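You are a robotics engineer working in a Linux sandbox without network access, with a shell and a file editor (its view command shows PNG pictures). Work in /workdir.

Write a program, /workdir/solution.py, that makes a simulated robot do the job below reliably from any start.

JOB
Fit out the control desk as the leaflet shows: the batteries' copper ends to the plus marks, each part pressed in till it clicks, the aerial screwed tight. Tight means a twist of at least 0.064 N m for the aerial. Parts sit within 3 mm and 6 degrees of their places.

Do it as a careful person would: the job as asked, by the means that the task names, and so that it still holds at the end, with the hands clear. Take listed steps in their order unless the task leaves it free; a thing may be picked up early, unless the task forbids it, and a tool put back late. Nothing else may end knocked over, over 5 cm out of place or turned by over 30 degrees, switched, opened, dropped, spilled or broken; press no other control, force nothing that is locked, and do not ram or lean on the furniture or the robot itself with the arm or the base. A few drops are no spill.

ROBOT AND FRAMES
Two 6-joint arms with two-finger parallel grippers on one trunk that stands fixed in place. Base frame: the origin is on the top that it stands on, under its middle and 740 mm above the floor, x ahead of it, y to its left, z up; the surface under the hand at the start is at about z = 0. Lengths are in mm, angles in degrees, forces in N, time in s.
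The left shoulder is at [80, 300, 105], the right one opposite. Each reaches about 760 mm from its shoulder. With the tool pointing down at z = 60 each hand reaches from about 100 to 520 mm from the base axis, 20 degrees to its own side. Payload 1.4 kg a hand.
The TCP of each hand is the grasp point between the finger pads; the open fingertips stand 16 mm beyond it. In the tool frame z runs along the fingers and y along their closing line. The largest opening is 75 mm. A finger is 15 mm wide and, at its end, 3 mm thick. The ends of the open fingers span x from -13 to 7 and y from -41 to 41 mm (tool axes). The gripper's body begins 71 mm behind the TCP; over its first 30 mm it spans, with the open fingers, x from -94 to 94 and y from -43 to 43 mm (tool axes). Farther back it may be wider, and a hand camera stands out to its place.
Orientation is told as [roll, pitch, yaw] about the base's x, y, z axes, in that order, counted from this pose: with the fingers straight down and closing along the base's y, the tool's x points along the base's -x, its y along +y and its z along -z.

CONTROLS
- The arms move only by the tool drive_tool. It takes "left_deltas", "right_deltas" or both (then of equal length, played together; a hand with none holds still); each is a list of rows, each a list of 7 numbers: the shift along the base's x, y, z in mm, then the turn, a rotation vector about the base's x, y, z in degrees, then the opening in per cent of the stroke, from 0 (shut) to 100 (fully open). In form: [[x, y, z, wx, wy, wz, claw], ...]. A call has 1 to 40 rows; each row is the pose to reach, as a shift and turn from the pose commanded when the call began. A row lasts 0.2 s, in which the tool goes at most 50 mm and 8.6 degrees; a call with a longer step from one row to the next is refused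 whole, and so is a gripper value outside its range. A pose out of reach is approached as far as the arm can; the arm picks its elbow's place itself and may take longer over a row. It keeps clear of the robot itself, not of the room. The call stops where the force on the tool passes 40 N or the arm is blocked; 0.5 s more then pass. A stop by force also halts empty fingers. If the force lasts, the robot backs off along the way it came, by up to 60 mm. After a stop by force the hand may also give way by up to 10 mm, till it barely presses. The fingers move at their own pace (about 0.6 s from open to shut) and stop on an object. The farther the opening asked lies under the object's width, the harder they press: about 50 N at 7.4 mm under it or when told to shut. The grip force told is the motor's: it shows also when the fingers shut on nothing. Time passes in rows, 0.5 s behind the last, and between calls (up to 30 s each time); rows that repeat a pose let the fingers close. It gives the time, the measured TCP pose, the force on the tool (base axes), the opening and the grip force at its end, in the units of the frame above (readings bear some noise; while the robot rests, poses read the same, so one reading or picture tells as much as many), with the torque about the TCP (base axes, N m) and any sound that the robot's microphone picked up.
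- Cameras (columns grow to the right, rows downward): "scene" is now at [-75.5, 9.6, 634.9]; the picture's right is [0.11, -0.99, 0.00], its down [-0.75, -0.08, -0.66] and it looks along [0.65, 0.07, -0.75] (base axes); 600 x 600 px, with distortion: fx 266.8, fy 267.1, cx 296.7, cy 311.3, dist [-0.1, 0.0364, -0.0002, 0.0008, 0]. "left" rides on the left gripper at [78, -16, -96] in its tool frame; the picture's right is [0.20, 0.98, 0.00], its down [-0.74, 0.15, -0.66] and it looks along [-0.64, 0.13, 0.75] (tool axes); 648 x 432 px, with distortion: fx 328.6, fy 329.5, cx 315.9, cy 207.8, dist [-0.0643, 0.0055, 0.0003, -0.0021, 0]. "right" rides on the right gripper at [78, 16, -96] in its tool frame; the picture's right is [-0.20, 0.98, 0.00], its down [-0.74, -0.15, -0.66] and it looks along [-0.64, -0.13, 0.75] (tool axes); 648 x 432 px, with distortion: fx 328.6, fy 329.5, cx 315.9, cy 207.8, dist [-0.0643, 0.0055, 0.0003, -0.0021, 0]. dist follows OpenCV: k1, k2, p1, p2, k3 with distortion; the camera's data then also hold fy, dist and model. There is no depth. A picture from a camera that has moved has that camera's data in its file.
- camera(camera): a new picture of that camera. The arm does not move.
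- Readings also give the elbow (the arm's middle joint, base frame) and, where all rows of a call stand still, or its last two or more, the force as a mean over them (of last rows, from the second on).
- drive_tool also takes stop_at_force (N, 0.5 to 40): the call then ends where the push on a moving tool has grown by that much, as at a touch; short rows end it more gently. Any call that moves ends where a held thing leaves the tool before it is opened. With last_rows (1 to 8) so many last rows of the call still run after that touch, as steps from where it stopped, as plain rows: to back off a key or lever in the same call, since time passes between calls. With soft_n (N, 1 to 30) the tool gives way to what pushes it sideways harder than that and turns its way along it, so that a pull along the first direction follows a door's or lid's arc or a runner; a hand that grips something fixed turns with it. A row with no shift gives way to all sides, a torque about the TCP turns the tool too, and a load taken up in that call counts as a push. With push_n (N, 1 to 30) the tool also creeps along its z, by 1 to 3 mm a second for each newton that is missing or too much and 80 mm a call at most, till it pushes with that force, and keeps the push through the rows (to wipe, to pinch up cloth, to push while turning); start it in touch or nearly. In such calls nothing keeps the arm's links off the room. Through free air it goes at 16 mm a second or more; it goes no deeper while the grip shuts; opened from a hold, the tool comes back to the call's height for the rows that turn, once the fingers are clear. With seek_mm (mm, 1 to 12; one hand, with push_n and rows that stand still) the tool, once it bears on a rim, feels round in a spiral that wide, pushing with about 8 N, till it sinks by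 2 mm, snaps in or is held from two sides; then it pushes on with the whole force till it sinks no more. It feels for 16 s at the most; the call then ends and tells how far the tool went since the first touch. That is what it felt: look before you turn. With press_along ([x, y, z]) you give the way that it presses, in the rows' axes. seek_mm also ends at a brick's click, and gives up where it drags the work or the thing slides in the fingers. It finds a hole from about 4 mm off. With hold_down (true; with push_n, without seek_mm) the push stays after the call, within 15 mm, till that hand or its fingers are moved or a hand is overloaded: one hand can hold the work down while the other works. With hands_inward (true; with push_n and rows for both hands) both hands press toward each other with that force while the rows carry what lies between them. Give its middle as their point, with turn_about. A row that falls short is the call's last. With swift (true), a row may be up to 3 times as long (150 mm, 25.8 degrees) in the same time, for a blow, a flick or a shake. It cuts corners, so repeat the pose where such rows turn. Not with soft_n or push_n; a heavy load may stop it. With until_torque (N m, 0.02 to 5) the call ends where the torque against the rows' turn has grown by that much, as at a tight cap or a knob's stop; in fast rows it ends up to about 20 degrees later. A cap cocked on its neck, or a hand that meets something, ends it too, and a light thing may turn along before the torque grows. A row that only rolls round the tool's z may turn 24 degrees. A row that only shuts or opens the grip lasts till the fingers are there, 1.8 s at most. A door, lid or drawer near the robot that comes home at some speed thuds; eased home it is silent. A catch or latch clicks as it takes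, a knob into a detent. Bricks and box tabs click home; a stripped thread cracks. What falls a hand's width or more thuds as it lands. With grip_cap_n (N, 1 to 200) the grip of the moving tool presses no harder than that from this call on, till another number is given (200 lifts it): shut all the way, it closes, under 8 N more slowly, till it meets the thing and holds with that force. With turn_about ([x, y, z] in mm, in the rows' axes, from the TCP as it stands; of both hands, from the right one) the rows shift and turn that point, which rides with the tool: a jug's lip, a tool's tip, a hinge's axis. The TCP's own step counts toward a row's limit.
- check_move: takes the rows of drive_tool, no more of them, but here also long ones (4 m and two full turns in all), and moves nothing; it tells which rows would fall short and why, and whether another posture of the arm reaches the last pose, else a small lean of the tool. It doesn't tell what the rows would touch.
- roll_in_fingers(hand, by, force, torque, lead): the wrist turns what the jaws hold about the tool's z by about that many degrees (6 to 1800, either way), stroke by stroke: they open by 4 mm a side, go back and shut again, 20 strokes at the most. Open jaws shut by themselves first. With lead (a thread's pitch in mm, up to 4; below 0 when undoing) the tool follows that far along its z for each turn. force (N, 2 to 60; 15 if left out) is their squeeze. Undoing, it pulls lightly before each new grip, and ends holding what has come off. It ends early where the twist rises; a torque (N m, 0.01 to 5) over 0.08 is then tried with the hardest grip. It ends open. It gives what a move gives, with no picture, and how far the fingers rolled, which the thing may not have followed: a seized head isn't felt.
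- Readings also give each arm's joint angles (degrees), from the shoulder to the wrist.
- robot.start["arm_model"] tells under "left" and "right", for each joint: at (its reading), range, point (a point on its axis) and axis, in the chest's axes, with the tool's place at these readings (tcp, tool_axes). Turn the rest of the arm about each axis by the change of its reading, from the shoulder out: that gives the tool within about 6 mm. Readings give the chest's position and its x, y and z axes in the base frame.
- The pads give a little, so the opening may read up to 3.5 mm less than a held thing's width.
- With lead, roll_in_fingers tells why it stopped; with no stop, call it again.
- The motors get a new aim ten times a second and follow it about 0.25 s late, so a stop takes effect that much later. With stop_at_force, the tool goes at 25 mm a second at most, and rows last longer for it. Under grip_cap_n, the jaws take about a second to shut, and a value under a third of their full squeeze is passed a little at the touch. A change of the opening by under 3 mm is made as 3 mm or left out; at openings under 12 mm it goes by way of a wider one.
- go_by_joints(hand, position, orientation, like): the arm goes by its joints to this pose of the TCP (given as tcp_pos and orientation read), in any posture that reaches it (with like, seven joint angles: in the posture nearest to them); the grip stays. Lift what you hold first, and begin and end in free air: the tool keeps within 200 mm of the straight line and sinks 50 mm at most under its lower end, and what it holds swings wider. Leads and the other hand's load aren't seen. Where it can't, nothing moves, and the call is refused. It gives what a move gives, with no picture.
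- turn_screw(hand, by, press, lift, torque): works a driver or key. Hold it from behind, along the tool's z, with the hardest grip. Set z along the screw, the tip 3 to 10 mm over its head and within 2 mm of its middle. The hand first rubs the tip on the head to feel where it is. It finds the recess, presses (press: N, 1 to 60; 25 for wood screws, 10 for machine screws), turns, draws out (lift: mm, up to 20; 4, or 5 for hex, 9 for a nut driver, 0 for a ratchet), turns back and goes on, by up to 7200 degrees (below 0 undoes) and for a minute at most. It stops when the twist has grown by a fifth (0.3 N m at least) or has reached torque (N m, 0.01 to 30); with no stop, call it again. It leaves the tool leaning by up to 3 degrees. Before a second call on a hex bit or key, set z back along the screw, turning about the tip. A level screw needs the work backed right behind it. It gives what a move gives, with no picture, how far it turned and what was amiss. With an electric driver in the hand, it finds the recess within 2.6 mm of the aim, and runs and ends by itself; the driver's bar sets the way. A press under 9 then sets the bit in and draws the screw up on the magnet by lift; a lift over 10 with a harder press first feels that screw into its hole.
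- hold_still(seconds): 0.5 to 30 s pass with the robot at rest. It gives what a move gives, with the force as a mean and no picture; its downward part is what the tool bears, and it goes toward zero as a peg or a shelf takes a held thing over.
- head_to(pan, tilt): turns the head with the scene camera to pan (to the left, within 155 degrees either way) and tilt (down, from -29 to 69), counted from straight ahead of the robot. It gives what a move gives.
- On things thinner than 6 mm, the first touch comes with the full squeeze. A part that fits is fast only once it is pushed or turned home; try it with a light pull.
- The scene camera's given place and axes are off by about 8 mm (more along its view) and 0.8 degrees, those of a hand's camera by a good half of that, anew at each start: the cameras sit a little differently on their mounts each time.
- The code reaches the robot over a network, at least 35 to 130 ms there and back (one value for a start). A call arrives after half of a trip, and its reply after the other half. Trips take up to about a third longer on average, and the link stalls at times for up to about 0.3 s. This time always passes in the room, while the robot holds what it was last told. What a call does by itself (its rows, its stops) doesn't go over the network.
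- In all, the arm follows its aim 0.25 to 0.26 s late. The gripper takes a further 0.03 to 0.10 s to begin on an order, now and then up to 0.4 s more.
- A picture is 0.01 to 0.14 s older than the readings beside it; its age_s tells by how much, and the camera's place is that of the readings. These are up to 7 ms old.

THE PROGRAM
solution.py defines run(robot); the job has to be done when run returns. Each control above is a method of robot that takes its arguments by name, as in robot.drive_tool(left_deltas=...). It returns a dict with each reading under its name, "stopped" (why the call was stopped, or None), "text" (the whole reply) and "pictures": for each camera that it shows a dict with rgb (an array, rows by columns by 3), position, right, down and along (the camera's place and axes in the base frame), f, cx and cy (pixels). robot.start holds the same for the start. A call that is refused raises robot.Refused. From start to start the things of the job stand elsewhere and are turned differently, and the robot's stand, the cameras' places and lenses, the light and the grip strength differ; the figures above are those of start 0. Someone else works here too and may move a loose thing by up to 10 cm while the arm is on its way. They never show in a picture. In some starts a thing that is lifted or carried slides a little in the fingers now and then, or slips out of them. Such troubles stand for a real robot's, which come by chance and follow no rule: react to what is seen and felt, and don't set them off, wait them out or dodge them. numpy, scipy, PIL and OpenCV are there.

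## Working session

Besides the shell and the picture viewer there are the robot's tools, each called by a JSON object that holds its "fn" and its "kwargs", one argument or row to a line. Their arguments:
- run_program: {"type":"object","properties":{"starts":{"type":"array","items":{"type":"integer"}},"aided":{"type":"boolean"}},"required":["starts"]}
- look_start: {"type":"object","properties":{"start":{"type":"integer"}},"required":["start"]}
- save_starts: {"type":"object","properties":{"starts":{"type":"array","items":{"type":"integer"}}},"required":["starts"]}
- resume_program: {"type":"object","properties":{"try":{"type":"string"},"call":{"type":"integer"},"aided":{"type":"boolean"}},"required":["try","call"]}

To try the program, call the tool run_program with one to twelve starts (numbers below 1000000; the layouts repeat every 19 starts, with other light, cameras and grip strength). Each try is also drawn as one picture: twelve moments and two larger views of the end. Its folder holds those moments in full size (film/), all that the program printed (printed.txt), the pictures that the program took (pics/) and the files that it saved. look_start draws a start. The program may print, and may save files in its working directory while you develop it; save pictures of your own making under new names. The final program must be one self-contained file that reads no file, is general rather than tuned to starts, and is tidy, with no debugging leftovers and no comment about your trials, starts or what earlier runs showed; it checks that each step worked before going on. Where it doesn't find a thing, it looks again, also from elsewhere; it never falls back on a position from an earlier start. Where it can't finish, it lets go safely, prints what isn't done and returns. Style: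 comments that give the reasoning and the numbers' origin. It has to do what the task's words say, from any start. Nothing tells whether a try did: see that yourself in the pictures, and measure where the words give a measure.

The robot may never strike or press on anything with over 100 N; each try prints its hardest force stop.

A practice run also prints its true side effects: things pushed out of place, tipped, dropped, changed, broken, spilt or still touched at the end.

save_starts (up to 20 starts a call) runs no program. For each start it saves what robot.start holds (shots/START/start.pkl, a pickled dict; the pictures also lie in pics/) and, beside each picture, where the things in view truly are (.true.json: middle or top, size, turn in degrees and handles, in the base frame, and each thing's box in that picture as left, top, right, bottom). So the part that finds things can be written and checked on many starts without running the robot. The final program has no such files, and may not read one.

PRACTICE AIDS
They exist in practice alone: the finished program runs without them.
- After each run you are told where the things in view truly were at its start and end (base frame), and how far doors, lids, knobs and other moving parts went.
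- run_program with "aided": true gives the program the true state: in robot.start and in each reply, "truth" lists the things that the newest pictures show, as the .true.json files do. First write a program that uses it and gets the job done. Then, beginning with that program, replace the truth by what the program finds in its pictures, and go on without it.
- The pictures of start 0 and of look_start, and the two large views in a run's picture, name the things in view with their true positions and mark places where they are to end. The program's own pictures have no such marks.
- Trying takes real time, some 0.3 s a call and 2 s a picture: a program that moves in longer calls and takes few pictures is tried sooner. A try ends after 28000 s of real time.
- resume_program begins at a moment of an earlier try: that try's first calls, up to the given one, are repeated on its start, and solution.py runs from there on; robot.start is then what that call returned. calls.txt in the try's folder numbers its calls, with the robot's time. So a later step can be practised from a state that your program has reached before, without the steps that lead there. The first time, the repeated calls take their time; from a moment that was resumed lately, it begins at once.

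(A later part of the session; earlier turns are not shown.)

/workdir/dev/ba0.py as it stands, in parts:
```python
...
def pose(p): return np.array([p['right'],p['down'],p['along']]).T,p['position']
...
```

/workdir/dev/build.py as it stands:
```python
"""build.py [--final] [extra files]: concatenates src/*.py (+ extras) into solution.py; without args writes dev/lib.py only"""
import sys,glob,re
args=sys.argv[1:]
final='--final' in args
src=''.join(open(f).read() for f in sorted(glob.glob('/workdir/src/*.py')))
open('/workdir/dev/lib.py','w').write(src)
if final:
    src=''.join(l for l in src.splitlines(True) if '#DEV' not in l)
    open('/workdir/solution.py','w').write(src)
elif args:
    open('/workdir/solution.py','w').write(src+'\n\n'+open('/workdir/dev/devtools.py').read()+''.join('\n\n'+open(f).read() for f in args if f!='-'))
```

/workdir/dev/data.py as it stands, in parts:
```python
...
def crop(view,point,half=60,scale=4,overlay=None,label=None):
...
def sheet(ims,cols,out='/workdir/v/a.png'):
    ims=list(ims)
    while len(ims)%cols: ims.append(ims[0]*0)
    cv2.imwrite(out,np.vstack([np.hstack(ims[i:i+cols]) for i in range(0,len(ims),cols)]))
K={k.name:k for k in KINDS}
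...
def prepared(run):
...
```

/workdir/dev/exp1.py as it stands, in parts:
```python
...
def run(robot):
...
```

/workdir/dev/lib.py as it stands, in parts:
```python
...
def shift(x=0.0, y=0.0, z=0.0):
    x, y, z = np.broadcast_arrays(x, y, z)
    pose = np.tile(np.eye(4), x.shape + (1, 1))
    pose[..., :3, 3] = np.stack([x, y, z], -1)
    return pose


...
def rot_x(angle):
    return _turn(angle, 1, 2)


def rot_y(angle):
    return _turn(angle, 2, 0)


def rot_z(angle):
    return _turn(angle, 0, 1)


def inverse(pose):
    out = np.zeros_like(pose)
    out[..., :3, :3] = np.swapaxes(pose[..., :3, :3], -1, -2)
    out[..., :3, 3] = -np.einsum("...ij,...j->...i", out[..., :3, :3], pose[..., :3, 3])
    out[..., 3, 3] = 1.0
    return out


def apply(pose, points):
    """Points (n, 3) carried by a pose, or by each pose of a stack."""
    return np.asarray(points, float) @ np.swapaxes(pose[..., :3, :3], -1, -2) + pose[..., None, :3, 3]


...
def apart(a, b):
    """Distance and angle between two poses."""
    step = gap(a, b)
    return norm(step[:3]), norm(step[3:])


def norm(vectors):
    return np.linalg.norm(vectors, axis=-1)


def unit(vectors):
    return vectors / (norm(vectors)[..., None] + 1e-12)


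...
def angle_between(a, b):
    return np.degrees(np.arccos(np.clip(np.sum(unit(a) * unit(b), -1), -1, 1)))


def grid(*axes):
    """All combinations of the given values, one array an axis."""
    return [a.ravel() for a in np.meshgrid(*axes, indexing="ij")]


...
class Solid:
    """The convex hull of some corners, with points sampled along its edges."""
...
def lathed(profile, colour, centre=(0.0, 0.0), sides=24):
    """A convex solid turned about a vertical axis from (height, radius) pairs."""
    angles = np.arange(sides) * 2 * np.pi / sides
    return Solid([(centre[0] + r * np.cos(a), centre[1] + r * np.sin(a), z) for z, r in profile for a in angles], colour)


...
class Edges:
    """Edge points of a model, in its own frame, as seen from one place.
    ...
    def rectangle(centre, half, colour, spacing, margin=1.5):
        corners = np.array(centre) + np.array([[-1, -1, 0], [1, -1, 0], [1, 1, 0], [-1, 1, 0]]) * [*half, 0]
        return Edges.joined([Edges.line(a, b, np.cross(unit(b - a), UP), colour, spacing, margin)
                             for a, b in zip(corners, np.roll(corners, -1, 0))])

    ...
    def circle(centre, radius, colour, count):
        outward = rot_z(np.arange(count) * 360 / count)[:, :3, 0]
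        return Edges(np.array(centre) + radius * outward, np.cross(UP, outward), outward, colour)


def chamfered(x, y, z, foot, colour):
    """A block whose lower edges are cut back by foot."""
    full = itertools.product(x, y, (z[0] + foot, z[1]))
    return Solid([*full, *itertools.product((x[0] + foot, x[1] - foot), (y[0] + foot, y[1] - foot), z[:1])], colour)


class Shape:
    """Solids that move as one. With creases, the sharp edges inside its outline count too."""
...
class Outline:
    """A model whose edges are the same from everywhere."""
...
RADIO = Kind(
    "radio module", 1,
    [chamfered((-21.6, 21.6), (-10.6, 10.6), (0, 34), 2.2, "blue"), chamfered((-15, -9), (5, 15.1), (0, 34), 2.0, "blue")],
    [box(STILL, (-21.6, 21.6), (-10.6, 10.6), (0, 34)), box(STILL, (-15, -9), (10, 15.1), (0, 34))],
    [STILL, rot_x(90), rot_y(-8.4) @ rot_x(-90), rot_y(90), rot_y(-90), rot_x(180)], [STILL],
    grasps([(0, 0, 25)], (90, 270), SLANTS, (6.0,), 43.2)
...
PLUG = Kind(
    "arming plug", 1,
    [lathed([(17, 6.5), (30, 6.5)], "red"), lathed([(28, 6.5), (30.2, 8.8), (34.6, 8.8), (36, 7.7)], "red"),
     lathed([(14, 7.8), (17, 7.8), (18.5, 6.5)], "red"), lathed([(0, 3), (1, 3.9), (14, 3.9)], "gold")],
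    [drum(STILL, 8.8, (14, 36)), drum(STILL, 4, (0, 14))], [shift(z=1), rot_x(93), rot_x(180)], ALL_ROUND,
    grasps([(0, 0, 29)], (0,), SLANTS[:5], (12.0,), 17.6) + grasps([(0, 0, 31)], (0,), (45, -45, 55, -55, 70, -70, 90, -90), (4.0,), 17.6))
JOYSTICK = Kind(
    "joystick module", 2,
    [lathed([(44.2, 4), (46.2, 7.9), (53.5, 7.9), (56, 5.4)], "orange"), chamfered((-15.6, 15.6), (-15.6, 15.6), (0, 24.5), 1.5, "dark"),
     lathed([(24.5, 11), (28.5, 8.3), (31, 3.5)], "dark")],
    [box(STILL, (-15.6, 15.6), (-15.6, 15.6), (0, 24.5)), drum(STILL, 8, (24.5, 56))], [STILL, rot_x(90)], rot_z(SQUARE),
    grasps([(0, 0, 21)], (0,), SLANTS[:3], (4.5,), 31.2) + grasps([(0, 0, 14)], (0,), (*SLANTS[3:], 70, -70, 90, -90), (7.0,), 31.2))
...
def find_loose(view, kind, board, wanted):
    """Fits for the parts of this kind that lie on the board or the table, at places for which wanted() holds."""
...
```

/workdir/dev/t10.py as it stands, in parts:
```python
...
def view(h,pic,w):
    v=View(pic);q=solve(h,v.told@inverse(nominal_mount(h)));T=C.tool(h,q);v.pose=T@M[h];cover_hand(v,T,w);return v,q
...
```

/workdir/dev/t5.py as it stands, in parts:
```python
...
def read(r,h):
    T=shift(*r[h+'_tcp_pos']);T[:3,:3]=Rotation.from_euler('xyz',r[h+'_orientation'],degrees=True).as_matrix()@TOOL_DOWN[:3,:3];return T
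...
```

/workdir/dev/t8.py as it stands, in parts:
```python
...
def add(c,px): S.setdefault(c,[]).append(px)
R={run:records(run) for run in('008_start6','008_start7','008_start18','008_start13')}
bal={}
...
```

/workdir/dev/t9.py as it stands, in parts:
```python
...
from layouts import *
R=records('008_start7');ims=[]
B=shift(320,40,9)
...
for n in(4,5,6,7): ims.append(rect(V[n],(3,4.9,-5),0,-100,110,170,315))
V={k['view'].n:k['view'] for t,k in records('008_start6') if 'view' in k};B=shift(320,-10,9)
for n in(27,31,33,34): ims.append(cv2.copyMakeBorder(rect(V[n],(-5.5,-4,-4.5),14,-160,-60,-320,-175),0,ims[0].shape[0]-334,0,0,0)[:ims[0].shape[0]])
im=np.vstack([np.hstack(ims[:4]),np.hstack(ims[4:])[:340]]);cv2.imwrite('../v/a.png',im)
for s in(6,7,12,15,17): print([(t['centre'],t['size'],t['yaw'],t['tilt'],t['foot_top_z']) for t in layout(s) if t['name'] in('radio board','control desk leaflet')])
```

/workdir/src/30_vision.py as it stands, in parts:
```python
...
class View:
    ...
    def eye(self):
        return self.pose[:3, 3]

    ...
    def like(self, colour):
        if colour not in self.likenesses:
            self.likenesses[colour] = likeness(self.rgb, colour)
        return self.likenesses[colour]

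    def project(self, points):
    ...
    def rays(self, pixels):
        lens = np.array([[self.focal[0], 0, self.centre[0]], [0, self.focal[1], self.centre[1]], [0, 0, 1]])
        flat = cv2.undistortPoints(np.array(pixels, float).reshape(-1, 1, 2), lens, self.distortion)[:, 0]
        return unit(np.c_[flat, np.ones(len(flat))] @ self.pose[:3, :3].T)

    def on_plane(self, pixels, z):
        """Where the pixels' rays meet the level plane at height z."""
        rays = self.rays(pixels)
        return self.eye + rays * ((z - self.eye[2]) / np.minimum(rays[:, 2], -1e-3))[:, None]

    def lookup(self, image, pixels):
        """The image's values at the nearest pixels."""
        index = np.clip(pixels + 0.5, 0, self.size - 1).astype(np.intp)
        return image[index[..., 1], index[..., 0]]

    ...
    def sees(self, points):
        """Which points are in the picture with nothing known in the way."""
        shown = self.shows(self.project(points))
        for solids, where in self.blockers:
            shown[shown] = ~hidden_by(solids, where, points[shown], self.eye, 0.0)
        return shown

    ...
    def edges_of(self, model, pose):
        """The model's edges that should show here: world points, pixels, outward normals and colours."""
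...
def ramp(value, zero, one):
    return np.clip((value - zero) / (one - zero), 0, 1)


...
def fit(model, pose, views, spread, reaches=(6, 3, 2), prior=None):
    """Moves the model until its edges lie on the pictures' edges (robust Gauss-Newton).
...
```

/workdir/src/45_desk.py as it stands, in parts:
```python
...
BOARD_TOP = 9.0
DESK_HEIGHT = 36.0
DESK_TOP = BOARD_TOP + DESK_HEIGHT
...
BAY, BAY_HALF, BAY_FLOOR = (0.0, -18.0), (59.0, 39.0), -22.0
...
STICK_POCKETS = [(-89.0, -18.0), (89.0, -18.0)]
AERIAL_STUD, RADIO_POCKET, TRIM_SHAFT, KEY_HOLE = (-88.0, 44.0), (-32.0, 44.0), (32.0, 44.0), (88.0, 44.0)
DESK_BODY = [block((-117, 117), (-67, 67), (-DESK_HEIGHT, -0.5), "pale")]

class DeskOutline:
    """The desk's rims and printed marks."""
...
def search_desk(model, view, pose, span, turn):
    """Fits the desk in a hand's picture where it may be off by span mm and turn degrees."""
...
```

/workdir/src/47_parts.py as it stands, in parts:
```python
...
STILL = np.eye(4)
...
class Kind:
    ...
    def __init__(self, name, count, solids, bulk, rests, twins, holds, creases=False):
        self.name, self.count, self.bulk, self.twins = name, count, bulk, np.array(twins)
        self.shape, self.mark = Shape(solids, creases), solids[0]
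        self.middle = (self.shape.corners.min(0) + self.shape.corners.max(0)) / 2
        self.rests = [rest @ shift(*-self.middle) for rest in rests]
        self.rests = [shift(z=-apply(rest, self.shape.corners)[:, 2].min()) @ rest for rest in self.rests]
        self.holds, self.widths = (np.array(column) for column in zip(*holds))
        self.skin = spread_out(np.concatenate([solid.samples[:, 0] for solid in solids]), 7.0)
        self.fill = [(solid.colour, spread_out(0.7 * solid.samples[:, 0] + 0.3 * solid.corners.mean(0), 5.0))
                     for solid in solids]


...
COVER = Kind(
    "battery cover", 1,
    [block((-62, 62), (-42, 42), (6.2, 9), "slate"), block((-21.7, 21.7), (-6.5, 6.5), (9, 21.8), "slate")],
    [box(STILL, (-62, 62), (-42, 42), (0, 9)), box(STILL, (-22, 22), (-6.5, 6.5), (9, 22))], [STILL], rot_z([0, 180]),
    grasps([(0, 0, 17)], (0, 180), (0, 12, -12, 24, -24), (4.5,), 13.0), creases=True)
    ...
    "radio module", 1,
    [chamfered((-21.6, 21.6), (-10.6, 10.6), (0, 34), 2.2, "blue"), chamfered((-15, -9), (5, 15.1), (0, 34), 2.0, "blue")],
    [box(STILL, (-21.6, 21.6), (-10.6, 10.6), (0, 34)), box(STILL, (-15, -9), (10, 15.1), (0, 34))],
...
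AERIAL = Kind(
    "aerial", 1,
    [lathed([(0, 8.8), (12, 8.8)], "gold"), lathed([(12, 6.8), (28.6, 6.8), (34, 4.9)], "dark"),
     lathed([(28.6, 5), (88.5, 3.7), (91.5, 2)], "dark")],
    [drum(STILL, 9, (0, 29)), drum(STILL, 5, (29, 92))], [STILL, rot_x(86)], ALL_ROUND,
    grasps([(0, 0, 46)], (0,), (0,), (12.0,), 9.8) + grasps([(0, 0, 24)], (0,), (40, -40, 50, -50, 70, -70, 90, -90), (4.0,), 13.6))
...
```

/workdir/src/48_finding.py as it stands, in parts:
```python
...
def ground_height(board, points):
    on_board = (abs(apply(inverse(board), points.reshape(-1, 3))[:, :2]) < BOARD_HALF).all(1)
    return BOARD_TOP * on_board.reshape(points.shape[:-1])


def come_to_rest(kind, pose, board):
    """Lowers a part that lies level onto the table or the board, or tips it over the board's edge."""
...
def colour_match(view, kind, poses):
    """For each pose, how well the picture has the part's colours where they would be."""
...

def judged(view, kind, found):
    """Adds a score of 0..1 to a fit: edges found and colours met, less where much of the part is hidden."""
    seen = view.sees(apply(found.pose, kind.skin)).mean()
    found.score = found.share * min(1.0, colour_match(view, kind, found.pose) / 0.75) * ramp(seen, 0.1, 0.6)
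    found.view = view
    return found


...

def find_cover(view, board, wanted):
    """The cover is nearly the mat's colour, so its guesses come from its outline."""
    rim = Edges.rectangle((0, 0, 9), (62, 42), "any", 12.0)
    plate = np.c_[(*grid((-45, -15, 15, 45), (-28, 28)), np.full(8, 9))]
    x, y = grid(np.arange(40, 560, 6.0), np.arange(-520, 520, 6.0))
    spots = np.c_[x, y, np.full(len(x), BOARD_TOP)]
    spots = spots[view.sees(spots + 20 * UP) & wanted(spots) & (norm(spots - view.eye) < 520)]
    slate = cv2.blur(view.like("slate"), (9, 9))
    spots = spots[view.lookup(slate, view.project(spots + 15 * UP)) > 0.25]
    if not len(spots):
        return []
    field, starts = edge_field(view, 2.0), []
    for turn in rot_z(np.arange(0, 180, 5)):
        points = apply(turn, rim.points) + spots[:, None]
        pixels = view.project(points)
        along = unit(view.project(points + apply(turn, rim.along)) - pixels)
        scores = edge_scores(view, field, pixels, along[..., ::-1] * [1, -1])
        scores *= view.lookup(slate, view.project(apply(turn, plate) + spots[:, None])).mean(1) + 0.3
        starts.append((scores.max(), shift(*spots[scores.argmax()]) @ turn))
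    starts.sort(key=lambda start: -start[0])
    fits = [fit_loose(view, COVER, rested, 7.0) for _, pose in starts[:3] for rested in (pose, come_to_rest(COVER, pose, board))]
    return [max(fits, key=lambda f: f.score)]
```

```bash
cd /workdir/dev && cat > t12.py <<'E'
from data import *
ims=[];labs=[]
for run in('008_start6','008_start7','008_start13','008_start18'):
  R,B,desk=prepared(run)
  print([k['cal'] for t,k in R if t=='end'])
  for t,k in R:
    v=k.get('view')
    if t=='socket' and k['name'] in('shaft','stud'):
        D=search_desk(DeskOutline(),v,desk,6,0)
        xy=TRIM_SHAFT if k['name']=='shaft' else AERIAL_STUD
        ov=[(v.project(apply(D.pose,Edges.circle((*xy,h),3,'any',16).points)),c) for h,c in(((14,(0,255,255)),(0,(0,0,255))) if k['name']=='shaft' else ((12,(0,255,255)),(0,(0,0,255))))]
        ims.append(crop(v,apply(D.pose,[(*xy,7)])[0],27.5,4,ov,f'{v.n}'))
    if t=='part' and k['thing']['name']=='radio module':
        v.blockers=[(DESK_BODY,desk)];th=k['thing']
        F=find_loose(v,RADIO,B,lambda p:norm(p[...,:2]-th['centre'][:2])<70)
        labs.append(crop(v,apply(F[0].pose,[RADIO.middle])[0] if F else th['centre'],110,1,[(v.edges_of(RADIO.shape,f.pose)[1],(0,255,255)) for f in F[:1]],f'{run[9:]} {v.n}'))
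        if run=='008_start6' and v.n==24:
            f=fit(RADIO.shape,F[0].pose,[v],[5]*6,(2,2));x,y=np.meshgrid(np.arange(-21,21,.2),np.arange(10,-10,-.2));px=v.project(apply(f.pose,np.c_[x.ravel(),y.ravel(),np.full(x.size,34)])).reshape(*x.shape,2)
            im=cv2.remap(v.rgb,px.astype(np.float32),None,cv2.INTER_LINEAR);w=im[...,0]/im[...,2];w=cv2.resize(w,(42,20),interpolation=cv2.INTER_AREA)
            for r in w: print(''.join('#' if a>.55 else '.' for a in r))
sheet(ims[:8]+labs,8)
E
python3 t12.py
```

```text
[array([ -0.6,   0.3,   0.4,  -1.2,  -0.9,   3.3,  -1.1,   0.2,  -0.5,   0. ,   0.4,   0.5,   1.1,  -2.2,  -0.6,   1.2,  -0.1,  -0.2, 328.1, -13.4, -90.6])]
..........................................
..........................................
..........................................
..........................................
..........................................
..........................................
.......#####...###...#####..#...####......
......#######..###...################.....
......###.###..####..##..#######...##.....
......######..#####..##..#######...###....
......######..#########..#######...##.....
......###.######.####################.....
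.......#...####...########..#...####......
..........................................
..........................................
..........................................
..........................................
..........................................
..........................................
..........................................
[array([ -1.4,   0.1,   0.7,  -1.1,   0.9,   3.7,  -2.7,  -0.4,  -0.9,  -0.8,   0.2,   1.3,   2.8,   0.1,  -0.7,   4.3,   0.1,  -0.8, 315. ,  10.1,  27.7])]
[array([  2.2,   1.1,   0.7,   1.9,  -0.5,   1.2,   4.9,  -1. ,  -0.6,   1. ,  -0.2,   0.3,  -4.8,  -0.8,  -2.5,  -5.3,   1.3,  -1.1, 301.2, -73.1, -88.2])]
[array([ -0.7,   0.3,   0.9,   0.8,   0.8,  -0.6,  -0.1,  -1.9,  -1. ,   0.5,  -0. ,   1.6,   1.5,  -3.7,  -1. ,   0.7,   2.4,  -0.1, 315.9, -63.1, -90.8])]
```

View /workdir/v/a.png

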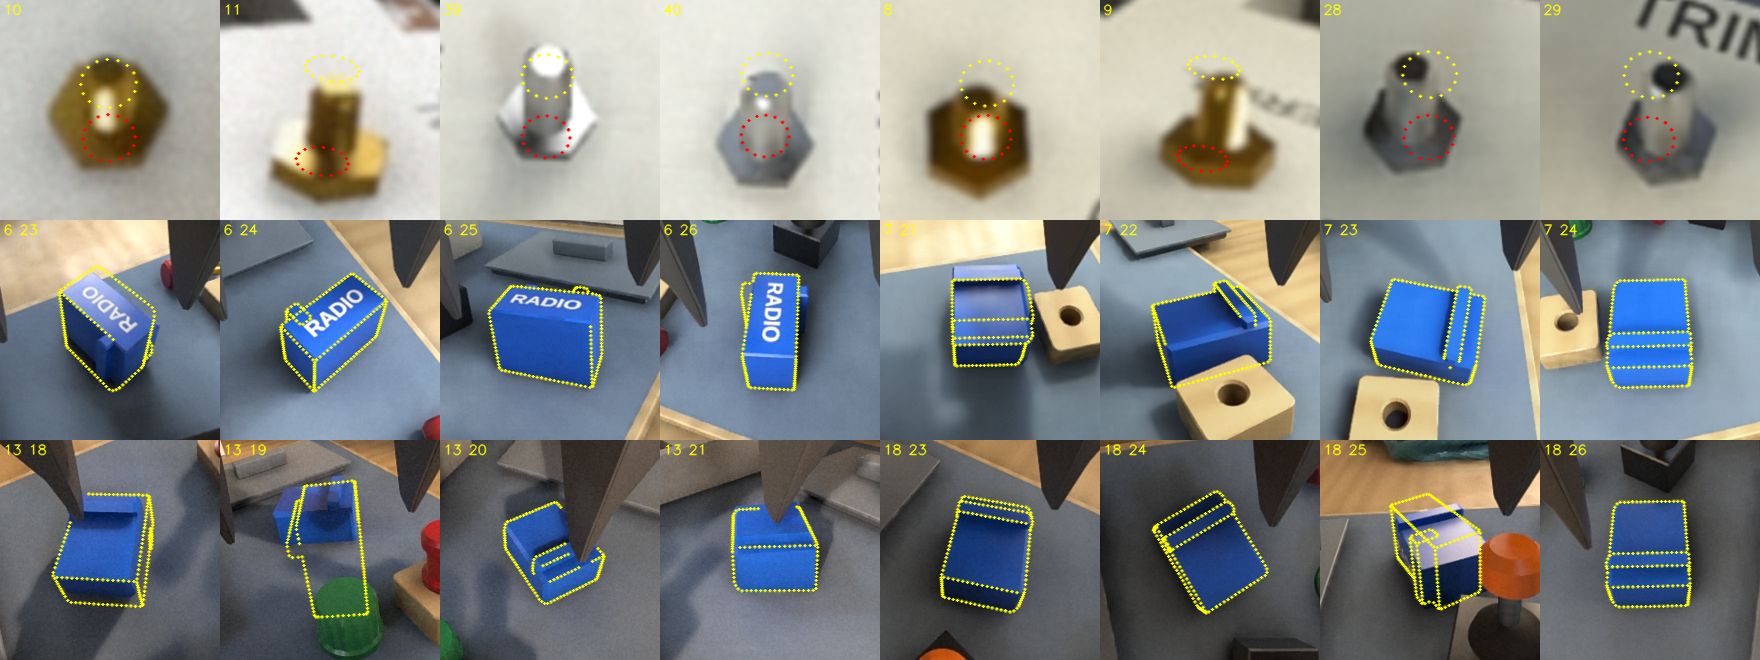

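```bash
cd /workdir/dev && sed -i 's/^DESK_HEIGHT = 36.0/DESK_HEIGHT = 38.0/' ../src/45_desk.py && python3 build.py && cat > t12.py <<'E'
from data import *
from scipy.optimize import minimize
V=[]
for run in('008_start6','008_start7','008_start13','008_start18'):
  R,B,desk=prepared(run)
  for t,k in R:
    if t in('desk','socket'):
        v=k['view'];D=search_desk(DeskOutline(),v,k.get('fit',desk@shift(z=-2)),6,0)
        if D.count>150: v.pose=inverse(D.pose)@v.pose;V.append(v)
print(len(V))
def hexa(r,z,a,c): return Solid(apply(rot_z(a),lathed([(0,r),(z,r)],c,sides=6).corners),c,1.)
ims=[]
for name,xy,c,top,rr in(('stud',AERIAL_STUD,'gold',10,(6.5,7,7.5,8)),('shaft',TRIM_SHAFT,'any',14,(5.5,6,6.5,7))):
    W=[v for v in V if v.sees(np.array([(*xy,0.),(*xy,14)])).all() and norm(v.eye-(*xy,0))<200]
    res=[]
    for a in(0,30):
      for r in rr:
        for z in(1.5,2,3):
            S=Shape([hexa(r,z,a,c),lathed([(z,3),(top-.8,3),(top,2.2)],c)]);f=fit(S,shift(*xy),W,[5,5,.01,.01,.01,.01],(4,3,2));res.append((f.share,a,r,z,f.pose[:3,3],S))
    res.sort(key=lambda r:-r[0]);print(name,len(W));[print('  %.2f'%r[0],r[1:4],r[4].round(2).tolist()) for r in res[:4]]
    r=res[0];ims+=[crop(v,(*xy,5),27.5,4,[(v.edges_of(r[5],shift(*r[4]))[1],(0,0,255))]) for v in W[::max(1,len(W)//8)][:8]]
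# every rim on its own
for name,E in dict(key=Edges.circle((*KEY_HOLE,0),9.3,'red',24),radio=Edges.rectangle((*RADIO_POCKET,0),(22,11),'darker',3.),s0=Edges.rectangle((*STICK_POCKETS[0],0),(16,16),'darker',3.),s1=Edges.rectangle((*STICK_POCKETS[1],0),(16,16),'darker',3.),bay=Edges.rectangle((*BAY,0),BAY_HALF,'darker',4.)).items():
    f=fit(Outline(E),np.eye(4),V,[5,5,5,.01,.01,.01],(3,2,2));print(name,f.pose[:3,3].round(2).tolist(),round(f.share,2))
sheet(ims,8)
E
python3 t12.py
```

```text
53
stud 13
  0.82 (30, 7, 3) [-90.02, 44.09, 0.0]
  0.73 (30, 7, 2) [-90.04, 44.04, 0.0]
  0.68 (30, 7, 1.5) [-90.05, 44.04, 0.0]
  0.64 (30, 6.5, 3) [-89.87, 44.12, -0.0]
shaft 26
  0.85 (30, 6, 2) [33.95, 44.1, 0.0]
  0.82 (30, 6, 3) [33.94, 44.08, -0.0]
  0.82 (30, 6, 1.5) [33.96, 44.1, 0.0]
  0.68 (30, 5.5, 3) [33.89, 44.04, -0.0]
key [-0.05, 0.05, 0.18] 0.82
radio [0.01, -0.03, -0.05] 0.96
s0 [-0.03, -0.0, -0.01] 0.99
s1 [0.01, -0.03, -0.02] 0.99
bay [0.02, -0.03, -0.05] 0.97
```

View /workdir/v/a.png

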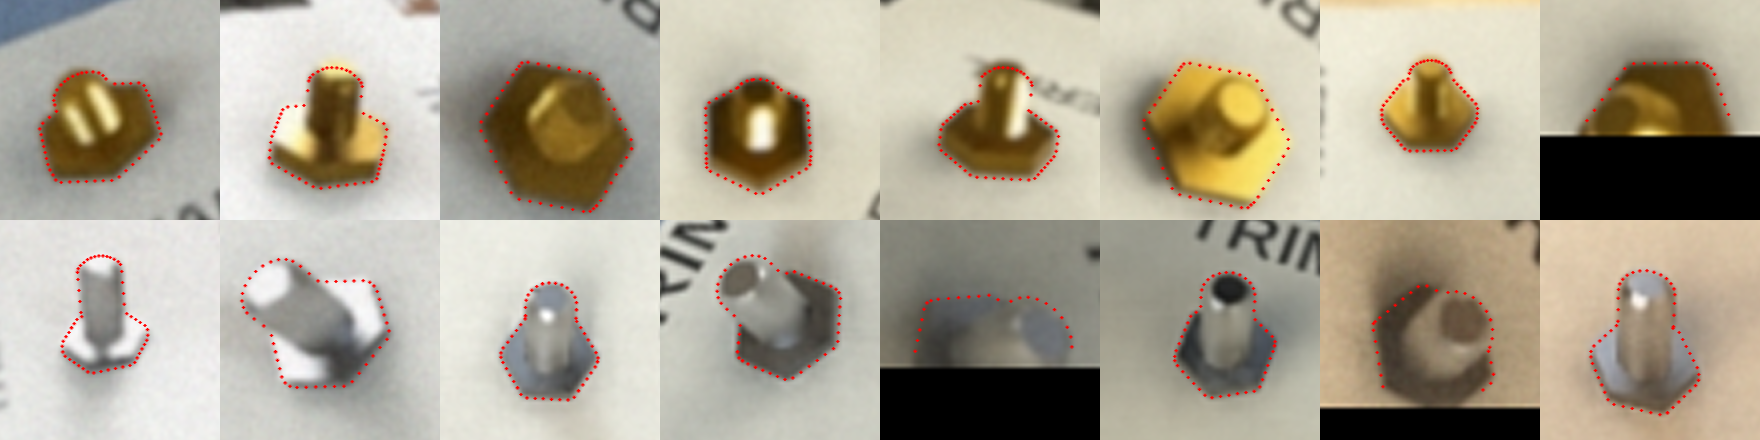

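```bash
cd /workdir && python3 - <<'E'
p='src/45_desk.py';s=open(p).read()
s=s.replace("(-88.0, 44.0), (-32.0, 44.0), (32.0, 44.0), (88.0, 44.0)","(-90.0, 44.0), (-32.0, 44.0), (34.0, 44.0), (88.0, 44.0)")
s=s.replace("(-DESK_HEIGHT, -0.5)","(2 - DESK_HEIGHT, -0.5)")
open(p,'w').write(s)
p='src/47_parts.py';s=open(p).read()
s=s.replace("self.shape, self.mark = Shape(solids, creases), solids[0]","self.shape, self.colour = Shape(solids, creases), solids[0].colour\n        self.mark = np.concatenate([solid.corners for solid in solids if solid.colour == self.colour])")
s=s.replace('chamfered((-15, -9), (5, 15.1), (0, 34), 2.0, "blue")','chamfered((-15, -9), (5, 15.1), (0, 32), 2.0, "blue")')
open(p,'w').write(s)
p='src/48_finding.py';s=open(p).read()
a=s.index('def judged');b=s.index('def find_cover')
s=s[:a]+'''def lettering(text, width, height):
    """Points on a printed word, centred on the origin, and how much ink lies at each."""
    ink = cv2.putText(np.zeros((60, 300), np.uint8), text, (10, 45), cv2.FONT_HERSHEY_SIMPLEX, 1.4, 255, 8)
    left, top, across, down = cv2.boundingRect(ink)
    ink = np.pad(cv2.resize(ink[top:top + down, left:left + across], (width, height), interpolation=cv2.INTER_AREA), 1)
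    y, x = grid(np.arange(height + 2), np.arange(width + 2))
    return np.c_[x - x.mean(), y.mean() - y, np.zeros(len(x))], ink.ravel() / 255


RADIO_LABEL = lettering("RADIO", 31, 7)


def label_factor(view, pose):
    """The radio's outline is nearly the same four ways round; the word on its top tells them apart."""
    points = apply(pose @ shift(z=34), RADIO_LABEL[0])
    facing = unit(view.eye - apply(pose, [RADIO.middle])[0]) @ pose[:3, 2]
    shown = view.sees(points)
    if facing < 0.3 or shown.mean() < 0.5:
        return 0.55 + 0.3 * ramp(-facing, 0.2, 0.4)  # a bare underside tells where the top is, too
    rgb = view.lookup(view.rgb, view.project(points[shown]))
    whiteness = rgb[:, 0] / (rgb[:, 2] + 0.02)
    return 0.4 + 0.6 * ramp(np.corrcoef(whiteness, RADIO_LABEL[1][shown])[0, 1], 0.2, 0.6)


def judged(view, kind, found):
    """Adds a score of 0..1 to a fit: edges found and colours met, less where much of the part is hidden."""
    seen = view.sees(apply(found.pose, kind.skin)).mean()
    found.score = found.share * min(1.0, colour_match(view, kind, found.pose) / 0.75) * ramp(seen, 0.1, 0.6)
    found.view = view
    return found


def fit_loose(view, kind, pose, reach=5.0):
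    """Fits a part that rests on something. reach: how many mm it may be off."""
    tipped = min(angle_between(pose[2, :3], rest[2, :3]) for rest in kind.rests) > 1.5
    lean = 4.0 if tipped else 1.0
    pixels = max(3.0, reach * view.focal[0] / norm(pose[:3, 3] - view.eye))
    return judged(view, kind, fit(kind.shape, pose, [view], [10, 10, 2.5, lean, lean, 15], (pixels, pixels / 2 + 1, 2.5, 2)))


def blobs(view, kind):
    """The pixels of each patch of the part's colour that has about the right size."""
    mask = (view.like(kind.colour) > 0.45) & (view.blocked == 0)
    mask = cv2.morphologyEx(mask.astype(np.uint8), cv2.MORPH_CLOSE, np.ones((5, 5), np.uint8))
    for outline in cv2.findContours(mask, cv2.RETR_EXTERNAL, cv2.CHAIN_APPROX_SIMPLE)[0]:
        area, pixels = cv2.contourArea(outline), outline[:, 0].astype(float)
        if area > 6:
            spot = view.on_plane([pixels.mean(0)], 20.0)
            distance = norm(spot[0] - view.eye)
            full = np.prod(np.sort(np.ptp(kind.mark, axis=0))[1:]) * (view.focal[0] / distance) ** 2
            if 0.1 * full < area < 3.5 * full and distance < 900:
                yield pixels


COMPASS = rot_z(np.arange(0, 360, 30))[:, :2, 0]


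def guesses(view, kind, blob, rest, board):
    """The likeliest poses of a part that lies so, if the blob is its mark."""
    reach = (blob @ COMPASS.T).max(0)
    middle = 2 * reach @ COMPASS / len(COMPASS)
    ray = view.rays([middle])[0]
    poses = rot_z(np.arange(0, 360, 10)) @ rest
    marks = apply(poses, [(kind.mark.min(0) + kind.mark.max(0)) / 2])[:, 0]
    ground = ground_height(board, view.on_plane([middle], marks[0, 2] + BOARD_TOP / 2))[0]
    poses[:, :3, 3] += view.eye + ray * (marks[:, 2:] + ground - view.eye[2]) / ray[2] - marks
    misfit = abs((view.project(apply(poses, kind.mark)) @ COMPASS.T).max(1) - reach).mean(1) / np.ptp(blob, axis=0).mean()
    match = colour_match(view, kind, poses) - misfit
    peaks = np.flatnonzero((match >= np.roll(match, 1)) & (match >= np.roll(match, -1)) & (match > 0.35))
    for pose in poses[peaks[np.argsort(-match[peaks])][:3 if kind is RADIO else 1]]:
        rested = come_to_rest(kind, pose, board)
        yield shift(*ray[:2] * (rested - pose)[2, 3] / ray[2]) @ rested


def find_loose(view, kind, board, wanted):
    """Fits for the parts of this kind that lie on the board or the table, at places for which wanted() holds."""
    if kind is COVER:
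        return find_cover(view, board, wanted)
    found = []
    for blob in blobs(view, kind):
        if not wanted(view.on_plane([blob.mean(0)] * 3, np.array([10.0, 35.0, 60.0]))).any():
            continue
        fits = []
        for order, rest in enumerate(kind.rests):
            for pose in guesses(view, kind, blob, rest, board):
                if wanted(apply(pose, [kind.middle]))[0]:
                    fits.append(fit_loose(view, kind, pose))
                    fits[-1].score *= 1.0 if order < 2 else 0.9  # the odd ways only come of a fall
        if kind is RADIO and fits:
            pose = max(fits, key=lambda f: f.count * f.score).pose
            turns = [shift(*RADIO.middle) @ turn @ shift(*-RADIO.middle) for turn in (STILL, rot_x(180), rot_y(180), rot_z(180))]
            fits = [fit_loose(view, kind, pose @ turn, 4.0) for turn in turns]
            for each in fits:
                each.score *= label_factor(view, each.pose)
        found += sorted(fits, key=lambda f: -f.score * f.count**0.3)[:1]
    return found


'''+s[b:]
s=s.replace("turns = [shift(*RADIO.middle) @ turn @ shift(*-RADIO.middle)","turns = [shift(z=17) @ turn @ shift(z=-17)")
open(p,'w').write(s)
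E
python3 dev/build.py; cd dev; cat > t11.py <<'E'
from data import *
import time
ims=[]
for run in('008_start6','008_start7','008_start13','008_start18'):
  R,B,desk=prepared(run)
  for t,k in R:
    if t!='part' or k['thing']['name'][:3] not in sys.argv[1:]: continue
    v=k['view'];th=k['thing'];kind=K[th['name']];v.pose=shift(z=2)@v.pose;v.blockers=[(DESK_BODY,desk)]
    t0=time.time();F=find_loose(v,kind,B,lambda p:norm(p[...,:2]-th['centre'][:2])<50);t1=time.time()-t0
    F.sort(key=lambda f:-f.score);ov=[];lab=f'{v.n} none';c=th['centre']
    for f in F[:1]:
        c=apply(f.pose,[kind.middle])[0];ov=[(v.edges_of(kind.shape,f.pose)[1],(0,255,255))];lab=f'{v.n} {f.score:.2f} sh{f.share:.2f} {t1:.2f}s z{c[2]-th["centre"][2]:.1f}'
        if kind is RADIO: ov.append((v.project(apply(f.pose@shift(z=34),RADIO_LABEL[0][RADIO_LABEL[1]>.6])),(0,0,255)))
    h=110 if kind in(COVER,AERIAL,RADIO) else 73.4
    ims.append(cv2.resize(crop(v,c,h,110/h,ov,lab),(220,220)))
sheet(ims,8)
E
python3 t11.py rad joy
```

```text
(no output)
```

View /workdir/v/a.png

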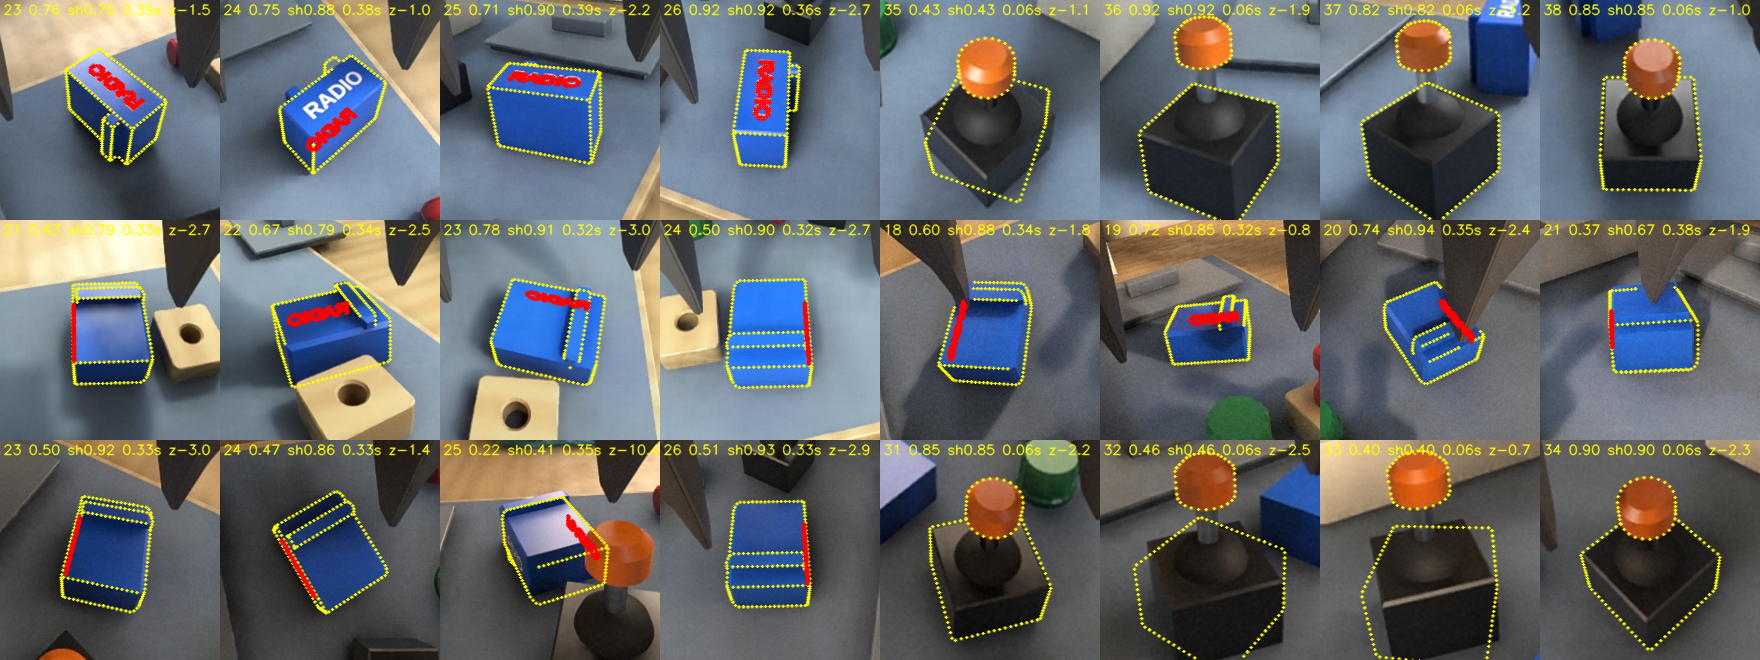

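```bash
cd /workdir && python3 - <<'E'
p='src/48_finding.py';s=open(p).read()
a=s.index('def lettering');b=s.index('def judged')
s=s[:a]+'''# The word on the radio's top, a millimetre to each character.
RADIO_LABEL = ("#####....###...#####...##...####.",
               "##..##...###...##..##..##..##..##",
               "##..##..##.##..##...##.##.##...##",
               "#####...##.##..##...##.##.##...##",
               "##.##..#######.##...##.##.##...##",
               "##..##.##...##.##..##..##..##..##",
               "##..##.##...##.#####...##...####.")


def label_match(view, pose):
    """The correlation of the picture with the word on the radio's top; 0 if that face doesn't show."""
    ink = np.pad([[letter == "#" for letter in row] for row in RADIO_LABEL], 1)
    y, x = grid(np.linspace(4, -4, len(ink)), np.linspace(-15.5, 16.5, ink.shape[1]))
    points = apply(pose, np.c_[x, y, np.full(len(x), 34)])
    shown = view.sees(points)
    if unit(view.eye - points.mean(0)) @ pose[:3, 2] < 0.2 or shown.mean() < 0.5:
        return 0.0
    rgb = view.lookup(view.rgb, view.project(points[shown]))
    return np.corrcoef(rgb[:, 0] / (rgb[:, 2] + 0.02), ink.ravel()[shown])[0, 1]


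def right_way_round(view, pose):
    """The radio's outline is nearly the same four ways round; the word on its top tells them apart."""
    fits = [fit_loose(view, RADIO, pose @ shift(z=17) @ turn @ shift(z=-17), 4.0)
            for turn in (STILL, rot_x(180), rot_y(180), rot_z(180))]
    matches = [label_match(view, each.pose) for each in fits]
    print(np.round(matches,2).tolist())  #DEV
    if max(matches) > 0.4:
        return [fits[np.argmax(matches)]]
    for each in fits:  # a bare end face is the underside; with neither end in view it stays in doubt
        facing = unit(view.eye - apply(each.pose, [RADIO.middle])[0]) @ each.pose[:3, 2]
        each.score *= np.interp(facing, [-0.45, -0.25, 0.25, 0.45], [0.85, 0.55, 0.55, 0.3])
    return fits


'''+s[b:]
a=s.index('        if kind is RADIO and fits');b=s.index('        found += sorted')
s=s[:a]+'''        if not fits:
            continue
        best = max(fits, key=lambda f: f.score * f.count**0.3)
        if kind is RADIO:
            fits = right_way_round(view, best.pose)
        elif kind is JOYSTICK and best.pose[2, 2] > 0.9:  # its round cap says nothing of its turn
            fits += [fit_loose(view, kind, best.pose @ rot_z(turn)) for turn in (22, 45, 68)]
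'''+s[b:]
s=s.replace("found += sorted(fits, key=lambda f: -f.score * f.count**0.3)[:1]","found.append(max(fits, key=lambda f: f.score * f.count**0.3))")
open(p,'w').write(s)
E
python3 dev/build.py; cd dev; sed -i 's/        if kind is RADIO: ov.append.*/        if kind is RADIO: ov.append((v.project(apply(f.pose,[(x,0,34) for x in range(-15,1)])),(0,0,255)))/' t11.py; python3 t11.py rad | tr '\n' ' '; sed -i '/np.round(matches,2)/d' ../src/48_finding.py; python3 build.py; python3 t11.py rad arm aer tri joy
```

```text
[0.0, 0.48, 0.39, 0.0] [0.55, 0.0, 0.0, 0.13] [0.24, 0.0, 0.0, 0.24] [0.3, 0.0, 0.0, 0.41] [0.0, 0.0, 0.0, 0.0] [0.0, -0.14, -0.12, 0.0] [0.0, 0.02, 0.01, 0.0] [0.0, 0.0, 0.0, 0.0] [0.0, 0.0, 0.0, 0.0] [0.0, 0.06, -0.05, 0.0] [0.0, 0.01, -0.04, 0.0] [0.0, 0.0, 0.0, 0.0] [0.0, 0.0, 0.0, 0.0] [0.0, 0.0, 0.0, 0.0] [0.0, 0.0, 0.0, 0.0] [0.0, 0.0, 0.0, 0.0] 
```

View /workdir/v/a.png

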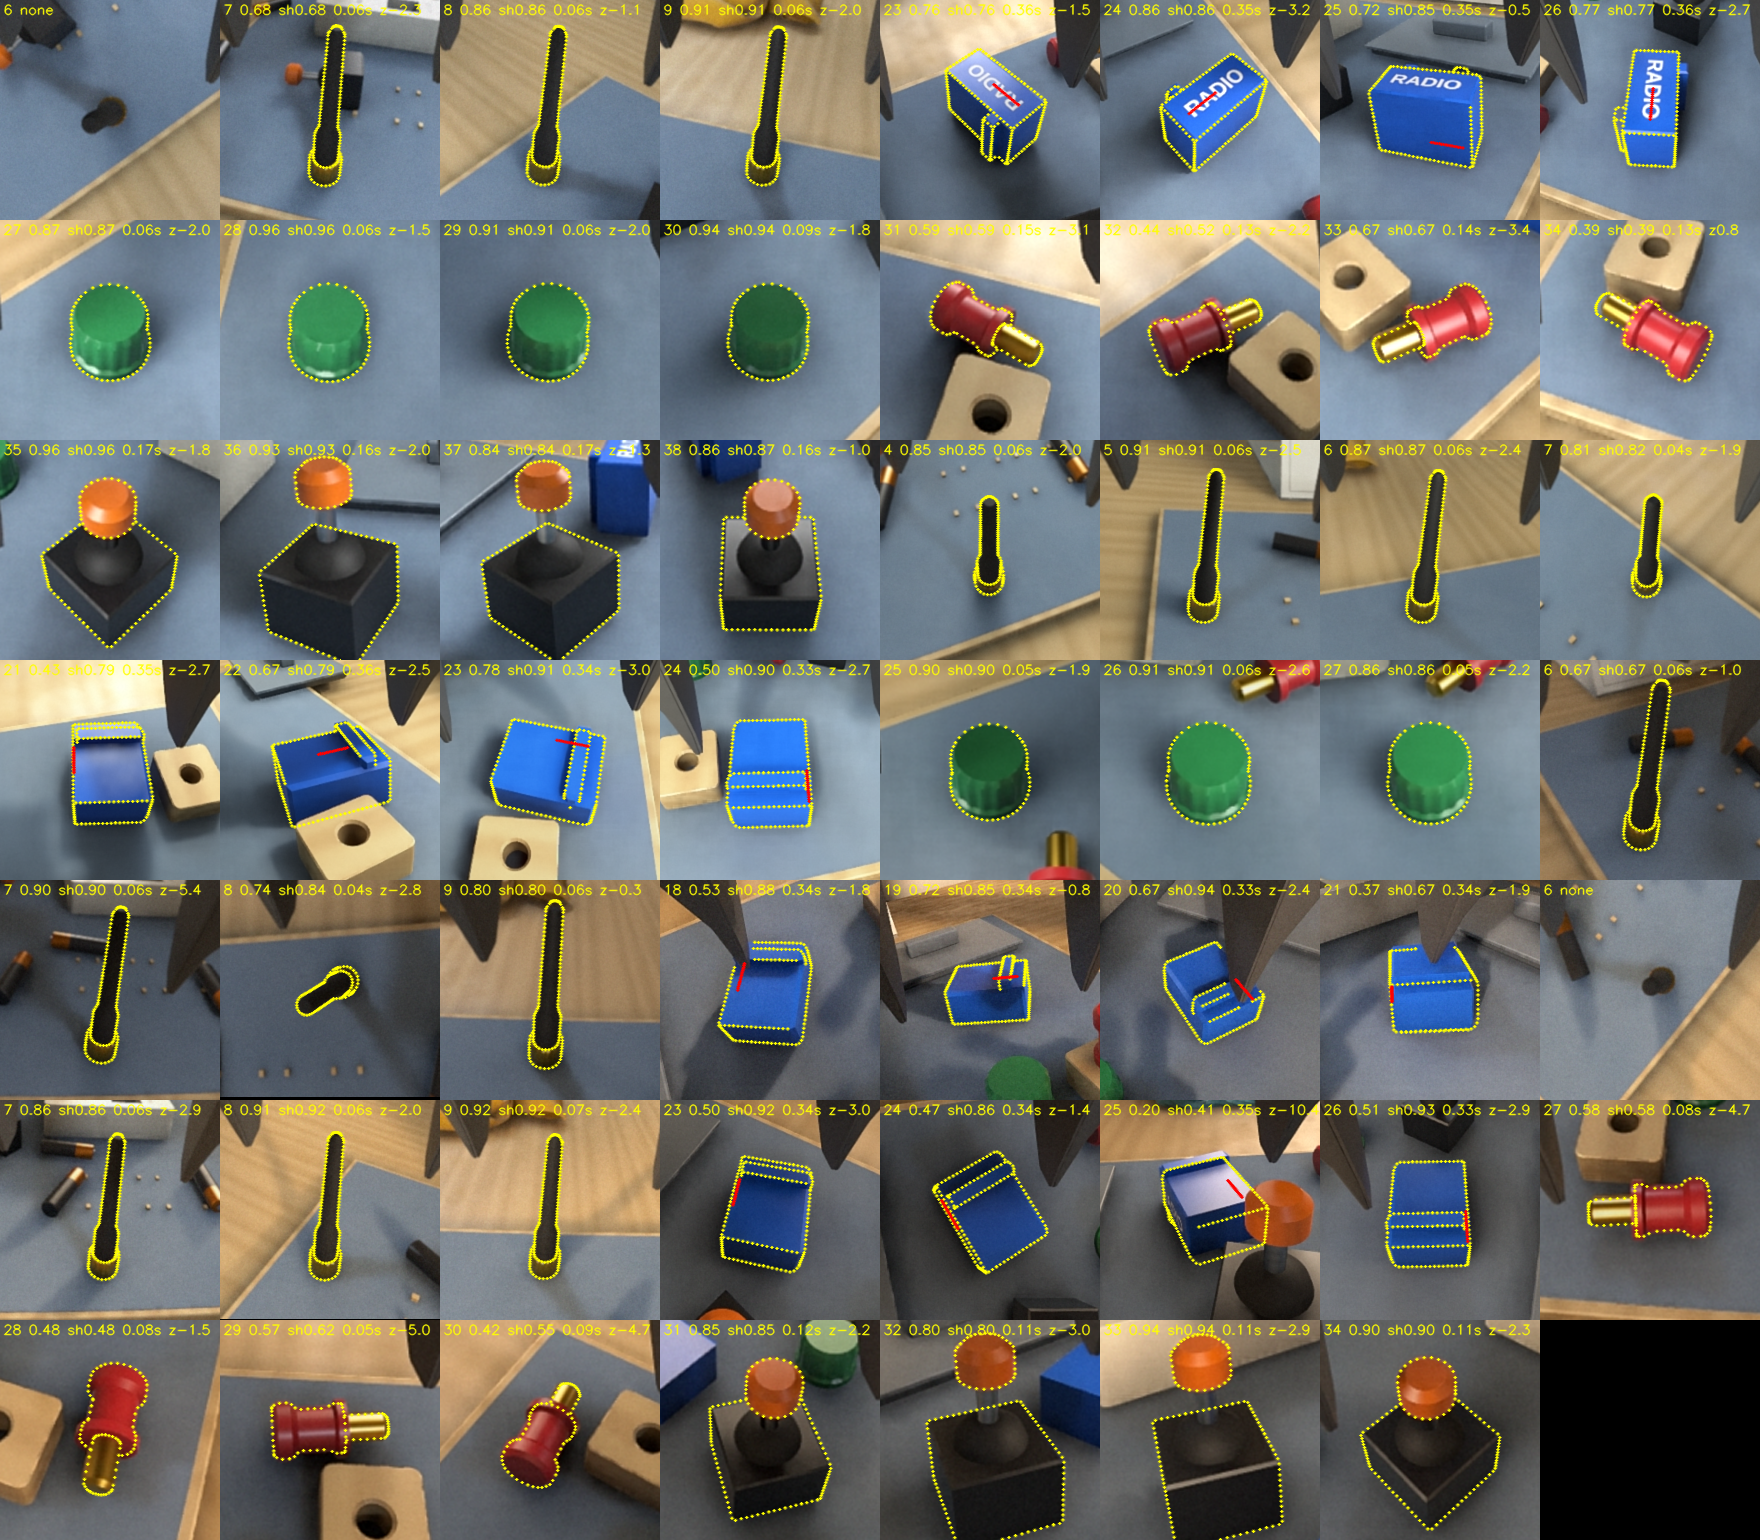

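```bash
cd /workdir/dev; cat > t13.py <<'E'
from data import *
from scipy.optimize import minimize
R,B,desk=prepared('008_start6');W=[];P=None;fs=[]
for t,k in R:
    if t=='part' and k['thing']['name'][:3]=='rad':
        v=k['view'];W.append(v)
        if v.n==24: P=find_loose(v,RADIO,B,lambda p:p[...,0]>0)[0].pose
ims=[]
for v in W:
    f=fit(RADIO.shape,P,[v],[5,5,5,1,1,3],(8,5,3,2));x,y=np.meshgrid(np.arange(-22,22,.125)+.06,np.arange(11,-11,-.125)-.06)
    px=v.project(apply(f.pose,np.c_[x.ravel(),y.ravel(),np.full(x.size,34)])).reshape(*x.shape,2)
    im=cv2.remap(v.rgb,px.astype(np.float32),None,cv2.INTER_CUBIC);w=im[...,0]/im[...,2];w=(w-np.median(w))/(np.percentile(w,97)-np.median(w));ims.append(w)
cv2.imwrite('../v/a.png',np.hstack(ims).clip(0,1)*255)
w=cv2.resize((ims[1]+ims[3])/2,(88,22),interpolation=cv2.INTER_AREA)
for r in w[5:17]: print(''.join('#' if a>.62 else '.' for a in r))
# plug
D=[]
for run in('008_start6','008_start18','008_start7'):
  R,B,desk=prepared(run)
  for t,k in R:
    if t=='part' and k['thing']['name'][:3]=='arm':
        v=k['view'];F=find_loose(v,PLUG,B,lambda p:norm(p[...,:2]-k['thing']['centre'][:2])<50);D.append([v,F[0].pose])
def mk(p):
    a,b,c,d,e,f,g,h,i,j,k=p
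    return Shape([lathed([(17,a),(30,a)],'red'),lathed([(b,a),(c,d),(e,d),(36,f)],'red'),lathed([(g,h),(i,h),(j,a)],'red'),lathed([(0,3),(1,k),(g,k)],'gold')])
p=np.array([6.5,28,30.2,8.8,34.6,7.7,14,7.8,17,18.5,3.9])
def sc(p,upd=False):
    S=mk(p);tot=0
    for d in D:
        f=fit(S,d[1],[d[0]],[3,3,1.,2,2,5],(3,2));tot+=f.share
        if upd:d[1]=f.pose
    return tot/len(D)
best=sc(p,True);print(best)
for step in(1,.5,.5,.25):
    for i in range(len(p)):
        for s in(1,-1):
            while True:
                q=p.copy();q[i]+=s*step*(.5 if i in(0,3,5,7,10) else 1);c=sc(q)
                if c>best+.003:p,best=q,c
                else:break
    best=sc(p,True);print(round(best,3),p.round(2).tolist())
S=mk(p);im=np.hstack([crop(v,apply(P,[PLUG.middle])[0],44,2,[(v.edges_of(S,P)[1],(0,255,255))]) for v,P in D[:8]])
cv2.imwrite('../v/a.png',np.vstack([cv2.imread('../v/a.png'),im]))
E
python3 t13.py
```

```text
........................................................................................
........................................................................................
...............#######......................####..................###...................
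..............###########......#####......#########..######...#########.................
..............####...#####....######......####.....##############.......#...............
..............###########.....########....###......############.........##..............
..............##########.....################......############........###..............
..............#####...########################..###############......####...............
........................######.........############.............########................
........................................................................................
........................................................................................
........................................................................................
0.5671788790986572
0.748 [7.0, 29.0, 30.2, 8.8, 34.6, 7.2, 13.0, 8.3, 17.0, 18.5, 3.9]
0.784 [7.0, 28.5, 30.2, 8.8, 34.1, 7.2, 13.0, 8.55, 16.5, 18.0, 3.9]
0.807 [7.0, 28.5, 30.2, 8.8, 34.1, 6.7, 13.0, 8.55, 16.0, 17.5, 3.9]
0.814 [7.12, 28.5, 30.2, 8.8, 34.1, 6.7, 13.0, 8.55, 16.0, 17.5, 3.9][ WARN:0@1.765] global loadsave.cpp:1063 imwrite_ Unsupported depth image for selected encoder is fallbacked to CV_8U.
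```

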